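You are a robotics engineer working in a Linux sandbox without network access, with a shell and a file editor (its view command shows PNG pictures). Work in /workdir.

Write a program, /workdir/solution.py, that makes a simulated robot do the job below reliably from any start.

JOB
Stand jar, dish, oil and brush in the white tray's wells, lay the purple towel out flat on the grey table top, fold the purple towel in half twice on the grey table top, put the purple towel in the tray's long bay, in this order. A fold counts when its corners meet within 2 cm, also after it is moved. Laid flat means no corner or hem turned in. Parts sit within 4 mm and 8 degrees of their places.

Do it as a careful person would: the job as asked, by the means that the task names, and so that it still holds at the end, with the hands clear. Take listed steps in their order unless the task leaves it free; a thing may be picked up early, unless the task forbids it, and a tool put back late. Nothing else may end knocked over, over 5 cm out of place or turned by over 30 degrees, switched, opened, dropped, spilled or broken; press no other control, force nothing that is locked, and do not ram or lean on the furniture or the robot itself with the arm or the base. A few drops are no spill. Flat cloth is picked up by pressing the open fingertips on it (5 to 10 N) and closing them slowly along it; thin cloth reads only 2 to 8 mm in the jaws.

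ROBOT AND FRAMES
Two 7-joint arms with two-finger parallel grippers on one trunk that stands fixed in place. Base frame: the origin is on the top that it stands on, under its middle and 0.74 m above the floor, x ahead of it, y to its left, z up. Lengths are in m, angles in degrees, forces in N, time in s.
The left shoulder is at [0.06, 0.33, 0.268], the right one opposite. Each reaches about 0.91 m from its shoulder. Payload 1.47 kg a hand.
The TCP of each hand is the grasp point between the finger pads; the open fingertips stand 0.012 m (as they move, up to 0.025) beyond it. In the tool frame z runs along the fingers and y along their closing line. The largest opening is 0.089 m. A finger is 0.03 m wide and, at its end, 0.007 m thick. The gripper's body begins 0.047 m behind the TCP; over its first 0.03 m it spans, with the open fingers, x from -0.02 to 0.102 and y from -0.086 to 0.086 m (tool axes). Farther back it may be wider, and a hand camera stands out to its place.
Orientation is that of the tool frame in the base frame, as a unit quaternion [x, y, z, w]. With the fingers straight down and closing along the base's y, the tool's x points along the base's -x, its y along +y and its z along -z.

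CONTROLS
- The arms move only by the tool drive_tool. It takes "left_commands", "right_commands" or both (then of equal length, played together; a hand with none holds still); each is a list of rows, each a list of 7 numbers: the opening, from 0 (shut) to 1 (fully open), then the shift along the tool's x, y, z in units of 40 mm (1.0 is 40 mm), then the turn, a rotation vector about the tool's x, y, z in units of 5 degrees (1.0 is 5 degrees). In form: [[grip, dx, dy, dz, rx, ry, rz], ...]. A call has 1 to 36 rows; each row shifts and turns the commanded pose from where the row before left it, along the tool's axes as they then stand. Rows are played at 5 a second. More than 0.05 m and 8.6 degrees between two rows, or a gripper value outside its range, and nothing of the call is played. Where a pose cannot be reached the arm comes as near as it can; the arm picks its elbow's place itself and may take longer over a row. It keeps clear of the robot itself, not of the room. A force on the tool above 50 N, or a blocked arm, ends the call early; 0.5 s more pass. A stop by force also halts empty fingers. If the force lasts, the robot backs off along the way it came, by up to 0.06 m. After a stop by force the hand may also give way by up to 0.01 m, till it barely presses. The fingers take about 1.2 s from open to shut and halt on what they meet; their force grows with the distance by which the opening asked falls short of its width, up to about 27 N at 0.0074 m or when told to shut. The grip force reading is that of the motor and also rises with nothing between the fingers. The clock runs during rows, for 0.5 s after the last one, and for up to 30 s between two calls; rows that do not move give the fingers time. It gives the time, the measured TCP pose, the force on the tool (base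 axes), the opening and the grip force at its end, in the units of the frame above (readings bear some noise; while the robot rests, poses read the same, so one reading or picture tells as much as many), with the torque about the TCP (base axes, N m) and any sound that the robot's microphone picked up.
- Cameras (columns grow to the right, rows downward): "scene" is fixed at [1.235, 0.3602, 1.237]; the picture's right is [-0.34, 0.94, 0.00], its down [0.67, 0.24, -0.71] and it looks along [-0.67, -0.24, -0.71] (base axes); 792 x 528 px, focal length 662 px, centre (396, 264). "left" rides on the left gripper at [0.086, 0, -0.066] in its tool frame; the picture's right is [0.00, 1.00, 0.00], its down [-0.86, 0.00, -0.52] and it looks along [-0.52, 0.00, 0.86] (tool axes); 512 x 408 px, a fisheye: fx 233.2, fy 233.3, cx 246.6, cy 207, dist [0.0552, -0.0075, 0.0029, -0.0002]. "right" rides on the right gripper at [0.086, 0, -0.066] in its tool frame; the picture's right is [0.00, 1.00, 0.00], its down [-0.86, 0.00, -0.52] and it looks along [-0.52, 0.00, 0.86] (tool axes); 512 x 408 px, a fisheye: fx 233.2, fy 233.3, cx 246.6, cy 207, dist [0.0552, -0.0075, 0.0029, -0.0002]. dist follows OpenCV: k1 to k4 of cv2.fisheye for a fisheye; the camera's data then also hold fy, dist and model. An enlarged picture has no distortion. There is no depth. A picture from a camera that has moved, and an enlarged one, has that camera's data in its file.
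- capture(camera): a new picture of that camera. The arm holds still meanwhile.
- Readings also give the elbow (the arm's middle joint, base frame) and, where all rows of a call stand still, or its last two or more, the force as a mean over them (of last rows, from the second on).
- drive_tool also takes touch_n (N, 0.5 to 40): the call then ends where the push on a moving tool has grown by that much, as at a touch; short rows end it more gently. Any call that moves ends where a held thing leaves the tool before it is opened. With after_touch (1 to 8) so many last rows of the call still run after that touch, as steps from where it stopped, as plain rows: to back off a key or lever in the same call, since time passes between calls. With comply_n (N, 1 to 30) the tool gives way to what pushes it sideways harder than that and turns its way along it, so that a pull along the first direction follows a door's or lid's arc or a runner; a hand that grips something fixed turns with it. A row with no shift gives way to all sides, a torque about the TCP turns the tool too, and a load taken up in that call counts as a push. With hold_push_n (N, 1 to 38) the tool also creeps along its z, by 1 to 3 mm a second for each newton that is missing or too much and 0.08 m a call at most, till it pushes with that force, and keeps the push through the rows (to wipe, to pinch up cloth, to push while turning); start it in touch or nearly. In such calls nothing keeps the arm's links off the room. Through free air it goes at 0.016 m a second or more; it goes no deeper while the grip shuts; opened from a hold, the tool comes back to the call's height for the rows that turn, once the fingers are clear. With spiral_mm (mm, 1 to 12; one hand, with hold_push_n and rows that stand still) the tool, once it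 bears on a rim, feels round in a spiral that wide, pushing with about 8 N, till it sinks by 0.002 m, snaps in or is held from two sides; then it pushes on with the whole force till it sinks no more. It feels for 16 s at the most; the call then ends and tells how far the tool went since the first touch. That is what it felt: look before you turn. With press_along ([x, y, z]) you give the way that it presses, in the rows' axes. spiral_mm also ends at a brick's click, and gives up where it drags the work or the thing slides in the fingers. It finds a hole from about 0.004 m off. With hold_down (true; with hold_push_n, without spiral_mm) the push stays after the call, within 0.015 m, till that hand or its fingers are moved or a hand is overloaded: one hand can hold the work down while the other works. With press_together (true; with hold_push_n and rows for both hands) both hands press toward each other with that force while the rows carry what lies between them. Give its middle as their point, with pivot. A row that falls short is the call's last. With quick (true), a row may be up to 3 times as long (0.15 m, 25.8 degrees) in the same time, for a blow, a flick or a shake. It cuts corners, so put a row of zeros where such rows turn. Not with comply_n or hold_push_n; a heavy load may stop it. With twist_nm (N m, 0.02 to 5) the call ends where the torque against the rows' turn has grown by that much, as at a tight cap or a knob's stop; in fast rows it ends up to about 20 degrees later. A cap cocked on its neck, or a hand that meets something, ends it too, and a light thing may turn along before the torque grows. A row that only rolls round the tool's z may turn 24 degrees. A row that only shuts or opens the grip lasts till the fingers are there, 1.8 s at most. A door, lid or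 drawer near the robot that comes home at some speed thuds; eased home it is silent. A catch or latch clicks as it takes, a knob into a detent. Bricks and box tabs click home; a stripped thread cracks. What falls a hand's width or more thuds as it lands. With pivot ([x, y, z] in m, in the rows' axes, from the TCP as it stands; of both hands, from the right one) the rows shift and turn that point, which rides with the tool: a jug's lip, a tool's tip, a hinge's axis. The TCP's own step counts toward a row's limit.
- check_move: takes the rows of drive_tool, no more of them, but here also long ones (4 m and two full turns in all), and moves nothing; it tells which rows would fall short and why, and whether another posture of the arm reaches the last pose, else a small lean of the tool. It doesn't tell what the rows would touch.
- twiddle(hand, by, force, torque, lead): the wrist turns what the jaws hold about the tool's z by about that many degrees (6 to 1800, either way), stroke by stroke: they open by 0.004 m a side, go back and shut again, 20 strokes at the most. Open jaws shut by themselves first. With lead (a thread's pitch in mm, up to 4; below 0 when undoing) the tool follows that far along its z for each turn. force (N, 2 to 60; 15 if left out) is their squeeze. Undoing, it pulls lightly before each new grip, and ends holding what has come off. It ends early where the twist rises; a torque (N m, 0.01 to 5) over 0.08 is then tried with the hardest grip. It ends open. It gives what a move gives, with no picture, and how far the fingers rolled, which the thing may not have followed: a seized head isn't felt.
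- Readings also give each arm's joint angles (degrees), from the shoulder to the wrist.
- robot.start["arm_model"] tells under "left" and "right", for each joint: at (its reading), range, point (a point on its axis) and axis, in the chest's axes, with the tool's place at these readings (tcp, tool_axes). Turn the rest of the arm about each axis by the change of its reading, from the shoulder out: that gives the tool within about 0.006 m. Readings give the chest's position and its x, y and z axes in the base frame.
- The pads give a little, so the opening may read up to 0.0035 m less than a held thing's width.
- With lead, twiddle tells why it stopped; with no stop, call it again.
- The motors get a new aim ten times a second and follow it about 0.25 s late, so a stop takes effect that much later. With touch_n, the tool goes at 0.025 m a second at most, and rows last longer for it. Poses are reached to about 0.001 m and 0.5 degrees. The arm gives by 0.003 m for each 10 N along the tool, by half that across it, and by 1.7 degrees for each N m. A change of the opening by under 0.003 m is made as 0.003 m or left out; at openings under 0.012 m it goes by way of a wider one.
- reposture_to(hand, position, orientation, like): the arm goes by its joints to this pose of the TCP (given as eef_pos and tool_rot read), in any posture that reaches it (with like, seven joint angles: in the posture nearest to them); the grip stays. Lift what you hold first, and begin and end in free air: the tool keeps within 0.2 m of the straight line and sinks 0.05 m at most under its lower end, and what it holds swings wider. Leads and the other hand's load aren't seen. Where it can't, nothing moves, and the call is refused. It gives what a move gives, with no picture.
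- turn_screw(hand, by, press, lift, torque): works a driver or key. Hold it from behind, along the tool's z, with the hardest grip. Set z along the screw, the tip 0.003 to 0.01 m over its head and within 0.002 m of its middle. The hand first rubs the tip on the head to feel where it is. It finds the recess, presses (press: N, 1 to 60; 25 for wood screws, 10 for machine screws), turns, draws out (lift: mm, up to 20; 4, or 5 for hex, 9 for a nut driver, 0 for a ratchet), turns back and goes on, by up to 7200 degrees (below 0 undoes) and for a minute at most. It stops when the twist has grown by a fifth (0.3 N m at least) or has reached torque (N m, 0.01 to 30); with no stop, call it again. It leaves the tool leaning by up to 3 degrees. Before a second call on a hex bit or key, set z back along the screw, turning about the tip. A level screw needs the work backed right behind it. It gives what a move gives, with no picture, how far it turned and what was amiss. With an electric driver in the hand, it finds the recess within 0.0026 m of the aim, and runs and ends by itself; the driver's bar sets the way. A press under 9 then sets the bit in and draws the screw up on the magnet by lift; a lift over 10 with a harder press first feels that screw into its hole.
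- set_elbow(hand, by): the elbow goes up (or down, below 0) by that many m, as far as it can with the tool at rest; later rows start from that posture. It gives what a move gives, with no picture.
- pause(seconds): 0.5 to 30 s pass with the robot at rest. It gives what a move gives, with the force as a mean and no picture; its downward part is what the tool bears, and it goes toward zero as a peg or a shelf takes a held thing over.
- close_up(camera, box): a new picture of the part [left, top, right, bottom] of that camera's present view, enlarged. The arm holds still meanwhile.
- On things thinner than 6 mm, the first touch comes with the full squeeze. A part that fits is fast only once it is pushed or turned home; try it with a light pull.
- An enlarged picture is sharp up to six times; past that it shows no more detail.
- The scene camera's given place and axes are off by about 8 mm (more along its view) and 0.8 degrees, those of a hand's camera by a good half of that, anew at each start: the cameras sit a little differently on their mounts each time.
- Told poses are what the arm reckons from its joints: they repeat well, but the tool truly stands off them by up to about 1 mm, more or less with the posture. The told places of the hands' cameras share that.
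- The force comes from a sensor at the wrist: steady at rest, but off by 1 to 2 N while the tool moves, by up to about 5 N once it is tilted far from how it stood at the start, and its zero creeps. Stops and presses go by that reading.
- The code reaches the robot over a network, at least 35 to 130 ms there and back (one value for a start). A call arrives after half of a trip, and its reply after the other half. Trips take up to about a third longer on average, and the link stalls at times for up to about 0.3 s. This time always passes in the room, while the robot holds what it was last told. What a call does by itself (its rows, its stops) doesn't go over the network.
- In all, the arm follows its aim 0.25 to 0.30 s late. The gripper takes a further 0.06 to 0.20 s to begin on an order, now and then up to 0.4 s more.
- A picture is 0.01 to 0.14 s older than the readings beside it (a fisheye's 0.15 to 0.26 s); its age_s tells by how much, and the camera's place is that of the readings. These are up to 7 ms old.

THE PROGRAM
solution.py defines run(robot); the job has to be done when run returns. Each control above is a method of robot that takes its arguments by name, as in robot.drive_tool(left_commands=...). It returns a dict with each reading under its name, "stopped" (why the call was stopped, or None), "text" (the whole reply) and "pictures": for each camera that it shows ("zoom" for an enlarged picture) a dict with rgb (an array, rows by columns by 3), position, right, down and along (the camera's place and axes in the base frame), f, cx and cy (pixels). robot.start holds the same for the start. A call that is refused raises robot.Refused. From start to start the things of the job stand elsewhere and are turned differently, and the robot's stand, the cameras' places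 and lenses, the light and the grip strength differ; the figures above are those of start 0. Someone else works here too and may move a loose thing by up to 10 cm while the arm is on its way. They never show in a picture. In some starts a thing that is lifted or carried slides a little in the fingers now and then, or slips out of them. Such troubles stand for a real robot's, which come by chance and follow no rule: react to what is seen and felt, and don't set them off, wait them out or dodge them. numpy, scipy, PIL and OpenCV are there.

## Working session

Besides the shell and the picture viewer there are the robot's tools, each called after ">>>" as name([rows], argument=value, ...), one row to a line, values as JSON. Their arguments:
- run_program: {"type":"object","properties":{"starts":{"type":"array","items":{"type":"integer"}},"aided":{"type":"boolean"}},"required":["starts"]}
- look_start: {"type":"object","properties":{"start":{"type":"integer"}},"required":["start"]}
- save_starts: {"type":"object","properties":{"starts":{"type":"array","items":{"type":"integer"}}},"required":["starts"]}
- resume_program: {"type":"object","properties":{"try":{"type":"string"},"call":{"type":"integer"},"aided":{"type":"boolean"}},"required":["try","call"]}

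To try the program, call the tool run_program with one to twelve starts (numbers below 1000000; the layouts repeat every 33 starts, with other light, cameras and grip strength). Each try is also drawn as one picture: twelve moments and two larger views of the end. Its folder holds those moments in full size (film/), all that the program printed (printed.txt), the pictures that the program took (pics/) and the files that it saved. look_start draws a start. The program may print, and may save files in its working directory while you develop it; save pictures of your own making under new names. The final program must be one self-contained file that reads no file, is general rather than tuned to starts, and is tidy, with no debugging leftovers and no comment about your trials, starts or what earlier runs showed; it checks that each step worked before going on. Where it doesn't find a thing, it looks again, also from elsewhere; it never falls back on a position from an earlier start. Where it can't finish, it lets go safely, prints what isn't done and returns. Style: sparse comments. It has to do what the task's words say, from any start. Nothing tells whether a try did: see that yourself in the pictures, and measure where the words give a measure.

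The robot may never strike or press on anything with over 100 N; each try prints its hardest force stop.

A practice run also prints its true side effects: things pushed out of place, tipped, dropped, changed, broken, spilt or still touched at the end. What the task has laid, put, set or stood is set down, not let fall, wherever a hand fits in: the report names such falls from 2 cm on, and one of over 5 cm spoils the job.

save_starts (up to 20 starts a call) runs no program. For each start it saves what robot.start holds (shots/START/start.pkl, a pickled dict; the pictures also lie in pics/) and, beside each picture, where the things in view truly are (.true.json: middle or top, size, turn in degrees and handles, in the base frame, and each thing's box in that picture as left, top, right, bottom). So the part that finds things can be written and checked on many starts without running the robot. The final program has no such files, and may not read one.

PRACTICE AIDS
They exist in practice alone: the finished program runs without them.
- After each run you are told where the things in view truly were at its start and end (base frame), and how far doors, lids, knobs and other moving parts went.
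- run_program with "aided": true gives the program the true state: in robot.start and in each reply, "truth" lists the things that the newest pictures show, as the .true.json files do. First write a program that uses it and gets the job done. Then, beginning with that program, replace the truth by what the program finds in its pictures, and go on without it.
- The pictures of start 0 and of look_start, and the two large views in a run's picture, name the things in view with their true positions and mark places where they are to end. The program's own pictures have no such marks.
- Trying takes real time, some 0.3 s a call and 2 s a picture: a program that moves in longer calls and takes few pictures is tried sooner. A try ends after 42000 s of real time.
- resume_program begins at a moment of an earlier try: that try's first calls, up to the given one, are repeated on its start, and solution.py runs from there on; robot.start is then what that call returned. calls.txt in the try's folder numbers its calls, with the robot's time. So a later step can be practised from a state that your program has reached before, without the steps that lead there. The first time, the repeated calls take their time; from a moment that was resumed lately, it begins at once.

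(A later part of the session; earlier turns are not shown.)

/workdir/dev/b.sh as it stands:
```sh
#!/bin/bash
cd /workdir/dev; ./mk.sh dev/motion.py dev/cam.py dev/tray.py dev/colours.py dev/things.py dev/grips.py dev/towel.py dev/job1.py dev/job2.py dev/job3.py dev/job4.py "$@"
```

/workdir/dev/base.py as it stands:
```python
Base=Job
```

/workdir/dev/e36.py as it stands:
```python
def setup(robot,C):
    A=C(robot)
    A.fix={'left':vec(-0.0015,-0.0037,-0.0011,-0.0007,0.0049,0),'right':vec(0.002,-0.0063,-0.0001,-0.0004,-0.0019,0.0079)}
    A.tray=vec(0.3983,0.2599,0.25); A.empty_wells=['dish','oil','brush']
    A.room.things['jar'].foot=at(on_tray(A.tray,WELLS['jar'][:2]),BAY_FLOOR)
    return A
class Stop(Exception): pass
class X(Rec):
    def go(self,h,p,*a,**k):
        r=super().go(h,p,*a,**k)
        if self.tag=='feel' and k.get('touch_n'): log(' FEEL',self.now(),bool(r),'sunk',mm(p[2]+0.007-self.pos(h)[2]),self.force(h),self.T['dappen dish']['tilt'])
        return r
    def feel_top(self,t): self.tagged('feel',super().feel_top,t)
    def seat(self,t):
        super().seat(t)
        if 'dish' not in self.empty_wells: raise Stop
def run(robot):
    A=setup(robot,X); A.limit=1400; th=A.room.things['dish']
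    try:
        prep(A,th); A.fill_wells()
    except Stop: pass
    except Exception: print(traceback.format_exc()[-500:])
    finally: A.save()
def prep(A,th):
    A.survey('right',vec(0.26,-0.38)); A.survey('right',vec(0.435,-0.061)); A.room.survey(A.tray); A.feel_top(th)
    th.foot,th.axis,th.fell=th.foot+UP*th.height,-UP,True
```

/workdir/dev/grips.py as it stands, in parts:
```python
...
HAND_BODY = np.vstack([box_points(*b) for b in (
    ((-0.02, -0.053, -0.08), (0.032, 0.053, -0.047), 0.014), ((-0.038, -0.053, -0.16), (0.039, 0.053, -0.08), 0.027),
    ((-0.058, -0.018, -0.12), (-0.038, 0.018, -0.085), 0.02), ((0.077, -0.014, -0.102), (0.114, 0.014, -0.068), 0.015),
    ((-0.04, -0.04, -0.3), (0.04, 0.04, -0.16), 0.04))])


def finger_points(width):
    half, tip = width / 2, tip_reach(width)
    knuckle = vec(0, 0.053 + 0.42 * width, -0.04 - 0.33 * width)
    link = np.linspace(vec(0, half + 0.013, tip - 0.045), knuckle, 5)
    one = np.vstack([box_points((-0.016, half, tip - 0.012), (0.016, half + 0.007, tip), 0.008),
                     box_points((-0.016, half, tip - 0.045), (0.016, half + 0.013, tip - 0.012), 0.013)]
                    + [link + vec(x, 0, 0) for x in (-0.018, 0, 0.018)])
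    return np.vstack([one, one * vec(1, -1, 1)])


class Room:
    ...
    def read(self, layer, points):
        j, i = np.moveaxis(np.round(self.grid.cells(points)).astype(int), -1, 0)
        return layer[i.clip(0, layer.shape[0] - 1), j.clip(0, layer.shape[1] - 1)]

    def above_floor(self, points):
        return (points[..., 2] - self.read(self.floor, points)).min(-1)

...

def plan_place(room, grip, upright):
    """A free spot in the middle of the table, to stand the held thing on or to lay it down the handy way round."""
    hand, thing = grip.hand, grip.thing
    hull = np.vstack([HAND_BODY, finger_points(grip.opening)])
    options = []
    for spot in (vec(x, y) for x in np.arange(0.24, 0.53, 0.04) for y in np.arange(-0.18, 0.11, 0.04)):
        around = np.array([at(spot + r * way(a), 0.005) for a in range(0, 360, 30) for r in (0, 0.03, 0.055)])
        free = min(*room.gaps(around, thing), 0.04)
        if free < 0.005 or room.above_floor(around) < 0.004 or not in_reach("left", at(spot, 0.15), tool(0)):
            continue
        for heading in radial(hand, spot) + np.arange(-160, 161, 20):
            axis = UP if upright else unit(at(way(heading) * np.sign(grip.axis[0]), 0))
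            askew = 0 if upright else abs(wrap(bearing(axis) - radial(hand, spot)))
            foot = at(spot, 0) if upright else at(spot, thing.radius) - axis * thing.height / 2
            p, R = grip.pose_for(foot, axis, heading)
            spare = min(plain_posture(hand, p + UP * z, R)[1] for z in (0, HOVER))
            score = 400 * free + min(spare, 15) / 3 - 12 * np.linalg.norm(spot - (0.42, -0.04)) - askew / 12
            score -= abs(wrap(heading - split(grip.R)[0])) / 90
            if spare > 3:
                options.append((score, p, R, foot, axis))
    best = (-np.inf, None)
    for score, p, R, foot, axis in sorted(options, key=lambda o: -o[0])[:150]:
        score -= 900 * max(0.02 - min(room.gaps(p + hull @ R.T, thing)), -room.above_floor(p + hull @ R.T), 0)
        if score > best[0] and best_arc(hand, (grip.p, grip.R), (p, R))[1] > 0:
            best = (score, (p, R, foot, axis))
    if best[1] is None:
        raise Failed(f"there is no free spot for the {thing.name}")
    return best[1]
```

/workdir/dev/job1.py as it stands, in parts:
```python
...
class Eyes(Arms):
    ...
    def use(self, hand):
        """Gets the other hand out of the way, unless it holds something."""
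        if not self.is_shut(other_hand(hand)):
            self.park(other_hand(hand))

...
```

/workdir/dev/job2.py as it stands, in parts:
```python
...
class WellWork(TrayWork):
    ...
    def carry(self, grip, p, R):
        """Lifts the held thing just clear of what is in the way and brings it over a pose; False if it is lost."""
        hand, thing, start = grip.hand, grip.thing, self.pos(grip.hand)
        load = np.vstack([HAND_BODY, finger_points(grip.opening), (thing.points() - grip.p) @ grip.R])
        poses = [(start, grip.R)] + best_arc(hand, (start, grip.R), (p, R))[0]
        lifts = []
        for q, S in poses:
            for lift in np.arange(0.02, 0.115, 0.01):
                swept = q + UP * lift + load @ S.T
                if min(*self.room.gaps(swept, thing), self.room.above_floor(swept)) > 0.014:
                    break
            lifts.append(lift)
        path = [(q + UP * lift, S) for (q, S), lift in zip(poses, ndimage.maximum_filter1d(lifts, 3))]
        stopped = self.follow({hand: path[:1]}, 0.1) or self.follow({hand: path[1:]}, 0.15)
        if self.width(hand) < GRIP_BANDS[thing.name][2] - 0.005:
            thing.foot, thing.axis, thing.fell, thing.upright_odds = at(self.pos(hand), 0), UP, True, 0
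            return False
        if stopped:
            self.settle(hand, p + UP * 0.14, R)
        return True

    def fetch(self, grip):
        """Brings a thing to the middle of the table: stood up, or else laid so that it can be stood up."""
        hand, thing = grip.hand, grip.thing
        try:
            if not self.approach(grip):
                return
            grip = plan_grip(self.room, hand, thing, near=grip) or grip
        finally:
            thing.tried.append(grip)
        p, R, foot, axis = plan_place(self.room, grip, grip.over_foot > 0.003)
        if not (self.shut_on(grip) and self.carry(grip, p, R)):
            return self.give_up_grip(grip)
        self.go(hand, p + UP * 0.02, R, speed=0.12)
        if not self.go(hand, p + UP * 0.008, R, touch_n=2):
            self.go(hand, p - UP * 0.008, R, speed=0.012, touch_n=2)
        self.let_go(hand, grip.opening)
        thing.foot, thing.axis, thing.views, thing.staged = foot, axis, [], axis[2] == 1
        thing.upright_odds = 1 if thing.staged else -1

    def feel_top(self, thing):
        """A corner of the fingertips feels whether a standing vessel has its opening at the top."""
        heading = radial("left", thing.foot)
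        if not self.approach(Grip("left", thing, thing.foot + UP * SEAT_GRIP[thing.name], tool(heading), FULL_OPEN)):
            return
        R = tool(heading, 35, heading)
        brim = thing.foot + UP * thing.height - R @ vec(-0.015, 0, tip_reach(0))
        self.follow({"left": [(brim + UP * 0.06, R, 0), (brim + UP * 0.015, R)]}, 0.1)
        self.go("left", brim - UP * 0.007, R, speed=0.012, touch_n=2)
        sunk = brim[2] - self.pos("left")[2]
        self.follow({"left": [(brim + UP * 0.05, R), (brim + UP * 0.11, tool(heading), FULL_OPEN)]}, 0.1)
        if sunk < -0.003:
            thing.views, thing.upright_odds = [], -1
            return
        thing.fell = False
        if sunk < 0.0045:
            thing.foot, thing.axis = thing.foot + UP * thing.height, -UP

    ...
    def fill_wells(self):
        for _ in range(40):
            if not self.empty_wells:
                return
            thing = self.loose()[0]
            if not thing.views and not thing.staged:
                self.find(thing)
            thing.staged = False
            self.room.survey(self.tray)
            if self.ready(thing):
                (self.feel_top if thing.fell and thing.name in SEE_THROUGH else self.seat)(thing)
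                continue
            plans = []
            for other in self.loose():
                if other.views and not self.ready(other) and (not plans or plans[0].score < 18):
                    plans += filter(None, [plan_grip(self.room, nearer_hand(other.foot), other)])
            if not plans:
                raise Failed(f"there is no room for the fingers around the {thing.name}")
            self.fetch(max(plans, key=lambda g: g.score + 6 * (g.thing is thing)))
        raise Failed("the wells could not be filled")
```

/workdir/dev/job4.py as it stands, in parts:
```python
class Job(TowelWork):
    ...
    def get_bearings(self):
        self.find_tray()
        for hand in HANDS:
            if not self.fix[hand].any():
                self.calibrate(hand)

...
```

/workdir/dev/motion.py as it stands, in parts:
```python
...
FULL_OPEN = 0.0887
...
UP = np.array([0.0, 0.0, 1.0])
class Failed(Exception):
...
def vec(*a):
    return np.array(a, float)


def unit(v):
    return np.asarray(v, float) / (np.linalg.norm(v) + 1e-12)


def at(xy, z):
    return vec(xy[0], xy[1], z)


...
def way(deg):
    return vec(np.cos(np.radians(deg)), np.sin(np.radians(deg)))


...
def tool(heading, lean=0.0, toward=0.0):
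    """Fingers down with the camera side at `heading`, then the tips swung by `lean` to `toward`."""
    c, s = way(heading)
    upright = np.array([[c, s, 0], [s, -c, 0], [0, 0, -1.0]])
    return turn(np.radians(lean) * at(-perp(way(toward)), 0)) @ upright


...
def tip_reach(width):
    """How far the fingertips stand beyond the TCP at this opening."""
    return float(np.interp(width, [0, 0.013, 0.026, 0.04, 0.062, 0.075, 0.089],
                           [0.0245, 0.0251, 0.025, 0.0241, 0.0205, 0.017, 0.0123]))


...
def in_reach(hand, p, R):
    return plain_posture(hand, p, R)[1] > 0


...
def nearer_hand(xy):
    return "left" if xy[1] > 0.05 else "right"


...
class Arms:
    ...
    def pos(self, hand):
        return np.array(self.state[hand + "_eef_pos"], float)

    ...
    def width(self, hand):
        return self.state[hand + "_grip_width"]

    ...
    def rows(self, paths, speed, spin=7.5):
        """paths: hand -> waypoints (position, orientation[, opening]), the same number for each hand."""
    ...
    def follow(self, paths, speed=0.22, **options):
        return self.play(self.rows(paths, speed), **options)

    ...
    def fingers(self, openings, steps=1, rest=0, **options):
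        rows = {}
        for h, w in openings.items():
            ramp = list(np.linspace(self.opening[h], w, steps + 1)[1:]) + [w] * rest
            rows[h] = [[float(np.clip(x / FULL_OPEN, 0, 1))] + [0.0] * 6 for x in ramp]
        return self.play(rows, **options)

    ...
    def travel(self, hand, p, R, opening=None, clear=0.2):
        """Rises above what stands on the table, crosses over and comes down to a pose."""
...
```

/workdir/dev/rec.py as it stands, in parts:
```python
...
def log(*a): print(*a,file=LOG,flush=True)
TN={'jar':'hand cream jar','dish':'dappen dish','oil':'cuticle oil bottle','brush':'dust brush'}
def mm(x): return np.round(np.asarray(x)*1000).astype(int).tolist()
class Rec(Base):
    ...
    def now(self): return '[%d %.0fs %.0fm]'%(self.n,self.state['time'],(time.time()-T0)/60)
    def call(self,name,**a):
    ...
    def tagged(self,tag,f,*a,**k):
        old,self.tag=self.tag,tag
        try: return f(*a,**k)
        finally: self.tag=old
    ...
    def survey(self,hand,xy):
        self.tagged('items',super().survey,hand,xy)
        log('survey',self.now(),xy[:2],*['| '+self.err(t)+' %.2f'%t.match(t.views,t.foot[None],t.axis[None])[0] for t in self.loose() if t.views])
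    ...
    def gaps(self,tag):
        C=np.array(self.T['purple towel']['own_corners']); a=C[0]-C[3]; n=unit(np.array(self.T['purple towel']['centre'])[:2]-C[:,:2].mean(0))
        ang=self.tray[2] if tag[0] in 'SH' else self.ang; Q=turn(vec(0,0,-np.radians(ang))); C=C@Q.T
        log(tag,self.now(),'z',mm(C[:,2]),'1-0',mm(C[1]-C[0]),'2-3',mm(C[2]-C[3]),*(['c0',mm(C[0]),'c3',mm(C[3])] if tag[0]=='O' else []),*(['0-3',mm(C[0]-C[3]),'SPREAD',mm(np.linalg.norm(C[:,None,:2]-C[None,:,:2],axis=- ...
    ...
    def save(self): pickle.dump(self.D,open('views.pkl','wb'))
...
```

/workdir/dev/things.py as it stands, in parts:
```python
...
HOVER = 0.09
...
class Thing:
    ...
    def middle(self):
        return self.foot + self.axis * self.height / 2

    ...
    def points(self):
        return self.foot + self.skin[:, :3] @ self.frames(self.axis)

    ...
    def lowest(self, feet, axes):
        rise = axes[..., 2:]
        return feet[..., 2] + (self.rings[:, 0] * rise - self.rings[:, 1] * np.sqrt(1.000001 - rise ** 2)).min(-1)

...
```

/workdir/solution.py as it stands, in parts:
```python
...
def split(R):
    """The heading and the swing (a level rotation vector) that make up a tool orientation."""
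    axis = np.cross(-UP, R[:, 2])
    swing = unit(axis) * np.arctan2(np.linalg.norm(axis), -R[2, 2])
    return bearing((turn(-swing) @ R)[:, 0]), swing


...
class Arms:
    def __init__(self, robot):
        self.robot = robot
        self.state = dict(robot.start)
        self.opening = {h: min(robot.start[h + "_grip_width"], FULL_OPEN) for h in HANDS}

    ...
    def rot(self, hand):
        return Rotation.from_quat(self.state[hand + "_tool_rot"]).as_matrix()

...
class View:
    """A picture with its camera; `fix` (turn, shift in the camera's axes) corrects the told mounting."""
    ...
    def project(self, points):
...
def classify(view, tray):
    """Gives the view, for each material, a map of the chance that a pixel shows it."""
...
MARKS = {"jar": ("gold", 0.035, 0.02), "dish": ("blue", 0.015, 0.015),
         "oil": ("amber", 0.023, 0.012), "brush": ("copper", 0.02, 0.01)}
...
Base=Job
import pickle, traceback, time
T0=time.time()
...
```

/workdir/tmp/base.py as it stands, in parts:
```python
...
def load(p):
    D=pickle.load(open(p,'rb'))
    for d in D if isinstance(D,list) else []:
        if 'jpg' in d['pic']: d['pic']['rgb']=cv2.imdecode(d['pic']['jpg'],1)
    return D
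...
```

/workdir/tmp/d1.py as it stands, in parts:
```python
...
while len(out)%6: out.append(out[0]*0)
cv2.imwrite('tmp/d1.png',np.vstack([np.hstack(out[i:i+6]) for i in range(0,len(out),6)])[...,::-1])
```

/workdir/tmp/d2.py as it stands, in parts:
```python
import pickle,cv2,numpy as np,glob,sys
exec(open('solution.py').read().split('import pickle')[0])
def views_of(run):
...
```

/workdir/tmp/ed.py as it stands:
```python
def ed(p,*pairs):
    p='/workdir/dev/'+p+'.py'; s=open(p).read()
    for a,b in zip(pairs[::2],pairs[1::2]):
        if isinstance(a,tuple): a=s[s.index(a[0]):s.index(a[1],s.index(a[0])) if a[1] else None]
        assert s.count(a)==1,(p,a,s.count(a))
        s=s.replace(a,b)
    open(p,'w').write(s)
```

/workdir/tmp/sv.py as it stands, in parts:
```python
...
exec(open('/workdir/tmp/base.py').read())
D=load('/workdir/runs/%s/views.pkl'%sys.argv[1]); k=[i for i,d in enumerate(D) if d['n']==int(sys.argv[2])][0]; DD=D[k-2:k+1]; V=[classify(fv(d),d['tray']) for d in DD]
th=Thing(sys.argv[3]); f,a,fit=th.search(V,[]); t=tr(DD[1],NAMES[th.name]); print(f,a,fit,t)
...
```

```bash
cd /workdir; cut -c1-170 runs/072_start24/log.txt
```

```text
survey [12 499s 0m] [ 0.26 -0.38] | oil e[-2, 1, 0] tilt 93/90 0.40 | brush e[-2, 1, 2] tilt 88/86 0.62
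survey [21 511s 0m] [ 0.435 -0.061] | dish e[-2, -2, 2] tilt 0/0 0.65 | oil e[-2, 1, 0] tilt 93/90 0.40 | brush e[-2, 1, 2] tilt 88/86 0.62
 hover True dish e[-2, -1, 2] tilt 0/0 0.68
 FEEL [27 526s 1m] False sunk 8 [-0.6  0.9  0.3] 0
 hover True dish e[-1, -1, 2] tilt 180/0 0.65
 shut [37 547s 1m] right dish True w 35.7 sc 1 hd 150 lean 57 pitch -123 dz -0.3
 carried True [429, -55, 28] hd 155 miss [1, 0, 20] j [ 70.  16. -25. 136. -56.  30. -59.]
survey [55 572s 1m] [ 0.44 -0.06] | dish e[-3, -1, 1] tilt 88/91 0.79 | oil e[-2, 1, 0] tilt 93/90 0.40 | brush e[-2, 1, 2] tilt 88/86 0.62
 hover True dish e[-3, -1, 0] tilt 88/91 0.91
 shut [62 586s 2m] right dish True w 36.0 sc 28 hd -25 lean -29 pitch 59 dz -0.0
 carried True [429, -55, 31] hd -25 miss [1, 0, 21] j [ 77.  24. -19. 134. -79.  53. 152.]
 hover True dish e[-3, 1, 0] tilt 0/180 0.78
 FEEL [76 612s 2m] True sunk 0 [-0.7  0.9  1.1] 180
 hover True dish e[-1, 1, 0] tilt 180/180 0.69
 shut [86 634s 3m] right dish True w 36.0 sc 1 hd 110 lean 64 pitch -116 dz -0.3
 carried True [429, -55, 33] hd 155 miss [0, 0, 20] j [ 69.  14. -26. 137. -43.  27. -73.]
survey [104 659s 3m] [ 0.44 -0.06] | dish e[-1, -1, 1] tilt 88/90 0.79 | oil e[-2, 1, 0] tilt 93/90 0.40 | brush e[-2, 1, 2] tilt 88/86 0.62
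 hover True dish e[-1, -1, 0] tilt 89/90 0.91
 shut [111 674s 3m] right dish True w 35.7 sc 22 hd -25 lean -29 pitch 60 dz 0.2
 carried True [428, -16, 31] hd -21 miss [0, 0, 20] j [ 82.  28. -22. 129. -77.  51. 149.]
wells [126 701s 4m] [0.3983 0.2603 0.272 ] empty ['dish', 'oil', 'brush'] | jar e[0, 1, 0] tilt 0/0
 hover True dish e[0, -1, 0] tilt 0/0 0.72
!! [139 731s 4m] drive_tool stopped in row 9 (left hand): the held thing left the tool; the commanded pose is now the measured one []
 carried False [389, 393, 46] hd 0 miss [93, -257, 37] j [ 11.  12.  14. 129.  -4.  40.  28.]
survey [152 746s 4m] [0.482  0.1363] | dish e[-2, 2, -2] tilt 94/90 0.53 | oil e[-2, 1, 0] tilt 93/90 0.40 | brush e[-2, 1, 2] tilt 88/86 0.62
 hover True oil e[-2, 1, 0] tilt 92/90 0.46
 shut [160 763s 5m] right oil True w 25.1 sc -5 hd 1 lean -35 pitch -127 dz 0.0
 carried True [396, -47, 31] hd -98 miss [-1, 0, 20] j [ 12.  10.  24. 144.  88.  23.  49.]
 hover True brush e[-3, 1, 1] tilt 86/86 0.68
 shut [175 793s 5m] right brush True w 20.5 sc 3 hd 1 lean -22 pitch -108 dz -0.1
 carried True [515, 0, 34] hd -103 miss [0, 0, 18] j [ 20.  26.  14. 119.  17.  24. 120.]
```

```bash
cd /workdir; sed -n 1,30p dev/tray.py; cat > tmp/e.py <<'E'
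exec(open('/workdir/tmp/ed.py').read())
ed('grips','''def plan_place(room, grip, upright):''','''def plan_nudge(room, hand, thing):
    """Where shut fingers begin and end a short push that brings a thing away from what hems it in."""
    body, rest = thing.points(), thing.lowest(thing.foot, thing.axis)
    halo = np.vstack([body[::5] + at(way(a) * 0.014, 0) for a in range(0, 360, 45)])
    options = []
    for heading, flip in ((h, f) for h in range(0, 360, 15) for f in (90, -90)):
        out, R = at(way(heading), 0), tool(heading + flip)
        hull = np.vstack([HAND_BODY, finger_points(0)]) @ R.T
        a = at(thing.middle + out * (((body - thing.middle) @ out).min() - 0.011), 0)
        a[2] = max(0.003 - room.above_floor(np.vstack([a + hull, a + hull + out * NUDGE])), rest + 0.031)
        bite = body[:, 2].max() - a[2] + tip_reach(0)
        free = min(room.gaps(a + hull, thing)[0], *room.gaps(halo + out * NUDGE, thing), 0.01)
        walled = np.maximum(room.read(room.floor, halo + out * NUDGE) - rest, 0).mean()
        if bite > 0.002 and room.gaps(a + hull, thing)[0] > 0.002 and all(in_reach(hand, a + UP * z, R) for z in (0, HOVER)):
            inward = unit(vec(0.4, 0.1) - thing.middle[:2]) @ out[:2]
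            options.append((free - 10 * walled + 0.002 * inward, a, a + out * NUDGE, R))
    if not options:
        raise Failed(f"there is no room for the fingers around the {thing.name}")
    return max(options, key=lambda o: o[0])[1:]


def plan_place(room, grip, upright):''','''def finger_points(width):''','''def finger_points(width):''',
'''(0.04, 0.04, -0.16), 0.04))])
''','''(0.04, 0.04, -0.16), 0.04))])
NUDGE = 0.03
''')
ed('job2','''            if not plans:
                raise Failed(f"there is no room for the fingers around the {thing.name}")
            self.fetch(max(plans, key=lambda g: g.score + 6 * (g.thing is thing)))
''','''            if plans:
                self.fetch(max(plans, key=lambda g: g.score + 6 * (g.thing is thing)))
            else:
                self.nudge(thing)
''','''    def feel_top(self, thing):''','''    def nudge(self, thing):
        hand = nearer_hand(thing.foot)
        a, b, R = plan_nudge(self.room, hand, thing)
        self.use(hand)
        self.travel(hand, a + UP * 0.07, R, 0)
        if not self.go(hand, a, R, touch_n=3):
            self.go(hand, b, R, speed=0.015, touch_n=4)
        self.follow({hand: [(self.pos(hand) + UP * 0.06, R), (self.pos(hand) + UP * 0.12, R, FULL_OPEN)]}, 0.12)
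        thing.views = []

    def feel_top(self, thing):''',
'''            for lift in np.arange(0.02, 0.115, 0.01):
                swept = q + UP * lift + load @ S.T
                if min(*self.room.gaps(swept, thing), self.room.above_floor(swept)) > 0.014:
''','''            for lift in np.arange(0.02, 0.115, 0.005):
                swept = q + UP * lift + load @ S.T
                if min(self.room.gaps(swept, thing)) > 0.014 and self.room.above_floor(swept) > 0.011:
''')
E
python3 tmp/e.py; cat > dev/e37.py <<'E'
class Z(Rec):
    drops=0; fuzz=None
    def go(self,h,p,*a,**k):
        r=super().go(h,p,*a,**k)
        if self.tag=='feel' and k.get('touch_n'): log(' FEEL',self.now(),bool(r),'sunk',mm(p[2]+0.007-self.pos(h)[2]),self.T['dappen dish']['tilt'])
        return r
    def feel_top(self,t): self.tagged('feel',super().feel_top,t)
    def nudge(self,t): log(' NUDGE',self.now(),t.name,mm(t.middle),np.round(t.axis,1),[mm(x) for x in plan_nudge(self.room,nearer_hand(t.foot),t)[:2]]); super().nudge(t)
    def carry(self,g,p,R):
        k=self.dropped.get(g.thing.name,0)
        if self.g.random()<((0.75 if not g.score else 0.2) if k<1 else 0.2 if k<2 else 0): self.fuzz=g.thing.name; self.dropped[g.thing.name]=k+1
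        try: return super().carry(g,p,R)
        finally: self.fuzz=None
    def play(self,rows,**k):
        h=next(iter(rows)); r=rows[h]
        if self.fuzz and len(r)>8:
            n=int(self.g.integers(2,len(r)-1)); name,self.fuzz=self.fuzz,None
            w=(self.width(h)+0.008)/FULL_OPEN
            super().play({h:r[:n-1]+[[w]+x[1:] for x in r[n-1:n+2]]}); self.fingers({h:w*FULL_OPEN+0.01},rest=2); self.go(h,self.pos(h)+UP*0.07); self.fingers({h:0},rest=1)
            self.call('capture',camera='scene'); t=self.T[TN[name]]; log(' DROP',self.now(),name,t['centre'],t['tilt'])
            return 'dropped'
        return super().play(rows,**k)
    def attempt(self,step,tries):
        def logged():
            try: return step()
            except (Failed,self.robot.Refused) as e: log('!! failed',self.now(),step.__name__,e,'@',[f.name for f in traceback.extract_tb(e.__traceback__)][1:]); raise
        return super().attempt(step if step==self.withdraw else logged,tries)
def run(robot):
    A=Z(robot); A.limit=2500; A.dropped={}
    try:
        A.get_bearings(); A.g=np.random.default_rng(int(A.tray[0]*1e7))
        t=A.attempt(A.stand_things,3); print(t or 'ok',A.dropped)
    except Exception:
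        log(traceback.format_exc()); print('EXC',traceback.format_exc()[-100:])
    finally: A.D=[d for d in A.D if d['tag'] in('items','hover','feel')][-150:]; A.save()
E
cat > dev/v4.py <<'E'
def prep(A,th):
    th.foot,th.fell,th.upright_odds=vec(0.48,0.13,0),True,0
    A.survey('right',vec(0.45,-0.03))
E
dev/b.sh dev/base.py dev/rec.py dev/e36.py dev/v4.py; tail -2 runs/072_start24/calls.txt | cut -c1-100
```

```text
# ---------------------------------------------------------------- tray

TRAY_HALF = vec(0.100, 0.175)
TRAY_TOP = 0.018
PLATE_TOP = 0.017
BAY_FLOOR = 0.004
BAY = (vec(-0.095, -0.169), vec(0.095, 0.097))
WELLS = {"jar": (-0.065, 0.133, 0.026), "dish": (-0.009, 0.133, 0.019),
         "oil": (0.036, 0.133, 0.014), "brush": (0.076, 0.133, 0.0115)}


def on_tray(pose, xy):
    """Tray coordinates (wells towards +y) to the table's; a pose is x, y and a turn."""
    xy = np.asarray(xy, float)
    return pose[:2] + xy[..., :1] * way(pose[2]) + xy[..., 1:2] * perp(way(pose[2]))


def off_tray(pose, xy):
    d = np.asarray(xy, float)[..., :2] - pose[:2]
    return np.stack([d @ way(pose[2]), d @ perp(way(pose[2]))], -1)


def over_tray(pose, points, margin=0.0):
    if pose is None:
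        return np.zeros(points.shape[:-1], bool)
    return (np.abs(off_tray(pose, points)) < TRAY_HALF + margin).all(-1)


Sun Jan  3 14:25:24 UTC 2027
436 805.8 s drive_tool
437 807.2 s drive_tool
```

>>> resume_program(try="072_start24", call=437, aided=true)

```text
start 24: the program ran to its end; ended at 1180 s after 216 calls; force stops 0; side effects: none; picture: runs/073_start24/film.png
truly, at the start (base frame, m): manicure tray middle [0.437, 0.32, 0.009], turned -153.0 degrees; hand cream jar middle [0.212, -0.28, 0.024], turned -122.0 degrees; dappen dish middle [0.282, -0.425, 0.021], turned -115.0 degrees; cuticle oil bottle middle [0.173, -0.387, 0.013], turned 91.0 degrees; dust brush middle [0.179, -0.439, 0.012], turned -102.0 degrees; purple towel middle [0.444, -0.346, 0.022], its own corners [[0.348, -0.293, 0.027], [0.559, -0.282, 0.004], [0.471, -0.456, 0.003], [0.422, -0.273, 0.007]], 27% lying open; grey table top top [0.225, -0.05, 0.0], turned 90.0 degrees; tray's long bay top [0.42, 0.352, 0.004], turned -153.0 degrees; care board middle [0.265, -0.37, 0.003], turned 90.0 degrees
truly, at the end (base frame, m): manicure tray middle [0.399, 0.259, 0.009], turned 0.0 degrees; hand cream jar middle [0.333, 0.392, 0.023], turned -113.0 degrees; dappen dish middle [0.389, 0.393, 0.019], turned -40.0 degrees; cuticle oil bottle middle [0.4, -0.02, 0.038], turned 48.0 degrees; dust brush middle [0.521, -0.06, 0.038], turned 105.0 degrees; purple towel middle [0.444, -0.346, 0.022], its own corners [[0.348, -0.293, 0.027], [0.559, -0.282, 0.004], [0.471, -0.456, 0.003], [0.422, -0.273, 0.007]], 27% lying open; grey table top top [0.225, -0.05, 0.0], turned 90.0 degrees; tray's long bay top [0.399, 0.223, 0.004], turned 0.0 degrees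; care board middle [0.265, -0.37, 0.003], turned 90.0 degrees
truly, parts that move: fifth divider vane turns from -36 (shut) to 36 (open) degrees: 0 at the start, 0 to 0 on the way, 0 at the end; fourth divider vane turns from -36 (shut) to 36 (open) degrees: 0 at the start, 0 to 0 on the way, 0 at the end
```

```bash
cd /workdir; cut -c1-150 runs/073_start24/log.txt; dev/b.sh dev/base.py dev/rec.py dev/e37.py
```

```text
survey [11 820s 5m] [ 0.45 -0.03] | oil e[-4, -1, 0] tilt 93/90 0.24 | brush e[-2, 0, 1] tilt 86/86 0.34
survey [21 836s 5m] [0.48 0.13] | oil e[-4, -1, 0] tilt 93/90 0.24 | brush e[-2, 2, 2] tilt 86/86 0.39
survey [31 849s 6m] [ 0.26 -0.38] | oil e[-4, -1, 0] tilt 93/90 0.24 | brush e[-2, 2, 2] tilt 86/86 0.39
survey [40 862s 6m] [ 0.5  -0.36] | oil e[-4, -1, 0] tilt 93/90 0.24 | brush e[-2, 2, 2] tilt 86/86 0.39
survey [49 873s 6m] [ 0.3  -0.06] | oil e[-7, -1, 1] tilt 93/90 0.27 | brush e[-2, 2, 2] tilt 86/86 0.39
survey [59 888s 6m] [0.52 0.05] | oil e[-2, 1, 0] tilt 90/90 0.21 | brush e[-2, 2, 2] tilt 86/86 0.35
survey [68 898s 7m] [0.28 0.3 ] | dish e[-2, 3, 1] tilt 85/0 0.31 | oil e[-2, 1, 0] tilt 90/90 0.21 | brush e[-2, 2, 2] tilt 86/86 0.35
 hover True oil e[-2, 1, 1] tilt 88/90 0.31
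 shut [76 919s 7m] right oil True w 25.1 sc 29 hd 85 lean -22 pitch 66 dz 0.3
 carried True [410, -35, 32] hd 122 miss [-1, 0, 20] j [  -4.   36.   20.  118.   55.   68. -148.]
 hover True brush e[-1, 1, 2] tilt 86/86 0.47
 shut [91 950s 7m] right brush True w 20.5 sc 29 hd 76 lean -22 pitch 64 dz -0.4
 carried True [520, -78, 30] hd 90 miss [1, 0, 20] j [ -37.   46.   49.  122.   59.   37. -141.]
 hover True dish e[-3, 1, 3] tilt 77/0 0.29
 shut [107 982s 8m] left dish True w 36.0 sc 8 hd -10 lean 0 pitch -77 dz 0.4
 carried True [399, -147, 39] hd 86 miss [3, 0, 20] j [ 49.  42.  11.  84. -17.  66. 153.]
survey [126 1013s 8m] [ 0.4  -0.14] | dish e[-2, -2, 4] tilt 86/0 0.67 | oil e[-2, -1, 1] tilt 0/0 0.09 | brush e[-1, -1, 0] tilt 0/0 0.08
 hover True dish e[-2, -2, 4] tilt 87/0 0.79
 shut [133 1028s 9m] right dish True w 35.7 sc 28 hd -43 lean -29 pitch 58 dz 0.3
 carried True [271, 28, 32] hd -42 miss [1, 0, 19] j [ 66.  34.  19. 114. -53.  86. 158.]
!! [141 1041s 9m] drive_tool  ['right hand out of reach, approached as far as the arm can: row 2 (row 2: the arm would meet the other arm; short by 0.
 hover True dish e[-3, 3, -3] tilt 0/83 0.73
 FEEL [147 1053s 9m] True sunk -5 [0.1 0.5 0.7] 83
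survey [160 1072s 9m] [0.283  0.0242] | dish e[-2, -1, 2] tilt 82/83 0.77 | oil e[-1, -3, 0] tilt 0/0 0.22 | brush e[-1, -1, 0] tilt 0/0 0.08
 hover True dish e[-1, 0, 2] tilt 82/83 0.82
 shut [167 1088s 10m] right dish True w 36.0 sc 28 hd 136 lean -29 pitch 53 dz -0.0
 carried True [406, -147, 31] hd 129 miss [1, 0, 21] j [  23.   28.  -18.  122.   50.   79. -158.]
 hover True dish e[-1, 1, 0] tilt 0/0 0.76
 FEEL [181 1114s 10m] False sunk 6 [0.  1.5 0.5] 0
wells [188 1126s 10m] [0.3984 0.26   0.2502] empty ['dish', 'oil', 'brush'] | jar e[0, 1, 0] tilt 0/0
 hover True dish e[0, -1, 0] tilt 0/0 0.72
 agrees 0.92
wells [216 1179s 11m] [0.3984 0.2597 0.317 ] empty ['oil', 'brush'] | dish e[0, 0, 0] tilt 0/0
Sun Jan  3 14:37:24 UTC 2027
```

```bash
cd /workdir; grep '!!' runs/073_start24/log.txt | cut -c1-500; cat > tmp/d3.py <<'E'
import pickle,cv2,numpy as np,sys
run,name,a,b=sys.argv[1],sys.argv[2],int(sys.argv[3]),int(sys.argv[4])
D=pickle.load(open('runs/%s/views.pkl'%run,'rb'))
exec(open('solution.py').read().split('import pickle')[0])
TN={'jar':'hand cream jar','dish':'dappen dish','oil':'cuticle oil bottle','brush':'dust brush'}
out=[]
for d in D:
    if d['tag'] in('items','hover','feel') and a<=d['n']<=b:
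        t=[x for x in d['truth'] or [] if x['name']==TN[name]]
        if not t: continue
        pic=dict(d['pic']); pic['rgb']=cv2.imdecode(pic['jpg'],1); h=d['cam']; s=d['state']
        v=classify(View(pic,d['fix'],(Rotation.from_quat(s[h+'_tool_rot']).as_matrix(),s[h+'_grip_width'])),d['tray']); uv=v.project(np.array(t[0]['centre']))
        s=0.055*v.f[0]/np.linalg.norm(v.origin-t[0]['centre']); N=90
        M=np.array([[N/s,0,N-N/s*uv[0]],[0,N/s,N-N/s*uv[1]]])
        im=cv2.warpAffine(v.rgb,M,(2*N,2*N),flags=cv2.INTER_CUBIC)
        ch=cv2.warpAffine((v.chance[MARKS[name][0]]*255).astype(np.uint8),M,(2*N,2*N))
        cv2.putText(im,'%d t%s %d,%d'%(d['n'],t[0]['tilt'],t[0]['centre'][0]*1000,t[0]['centre'][1]*1000),(2,14),0,0.45,(255,0,0)); out.append(np.vstack([im,np.dstack([ch]*3)]))
out=out[:16]
while len(out)%8 and len(out)>8: out.append(out[0]*0)
cv2.imwrite('tmp/d1.png',np.vstack([np.hstack(out[i:i+8]) for i in range(0,len(out),8)])[...,::-1])
E
python3 tmp/d3.py 073_start24 dish 0 106
```

```text
!! [141 1041s 9m] drive_tool  ['right hand out of reach, approached as far as the arm can: row 2 (row 2: the arm would meet the other arm; short by 0.023 m and 0.0 degrees)']
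```

View /workdir/tmp/d1.png

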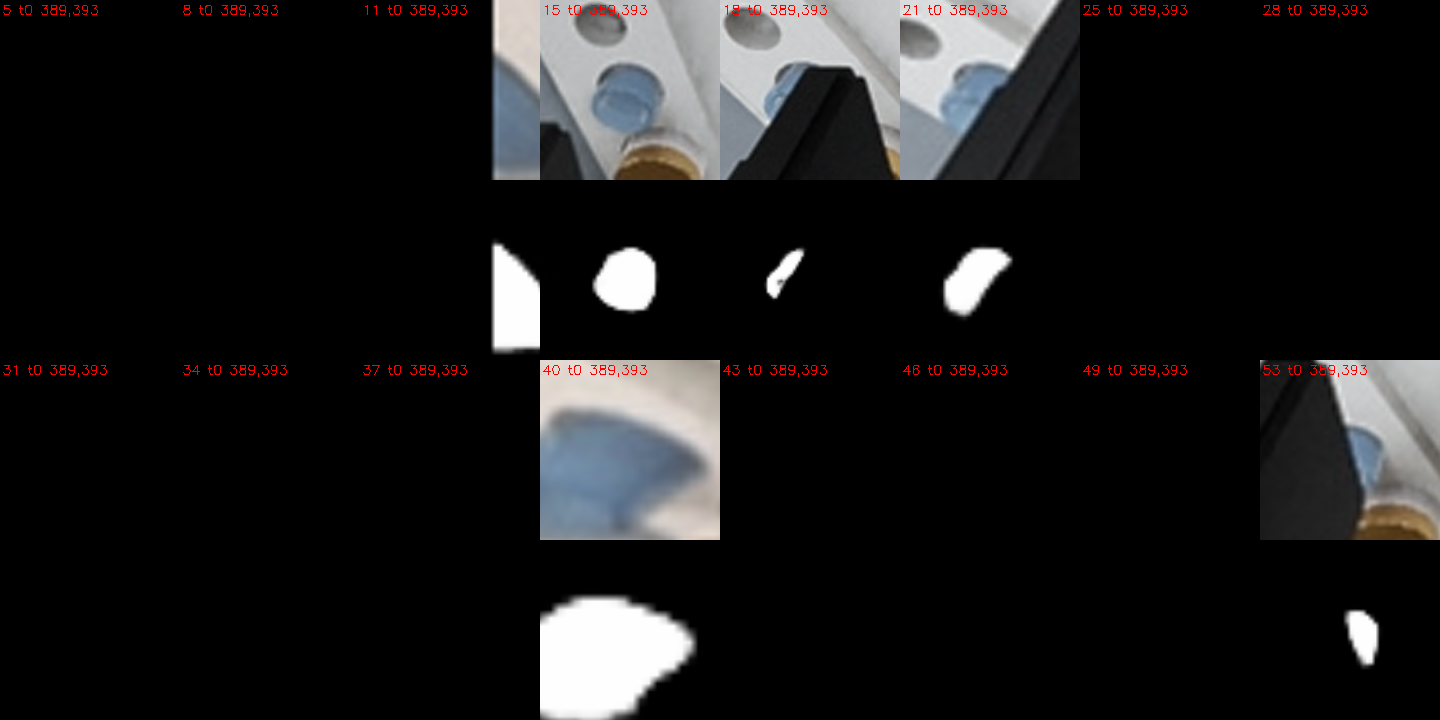

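```bash
cd /workdir; cat > tmp/e.py <<'E'
exec(open('/workdir/tmp/ed.py').read())
ed('job2','UP, True, 0\n','UP, True, 0.2\n','thing.upright_odds = 1 if thing.staged else -1','thing.upright_odds = int(thing.staged)')
E
python3 tmp/e.py; dev/b.sh dev/base.py dev/rec.py dev/e37.py
```

```text
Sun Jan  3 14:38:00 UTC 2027
```

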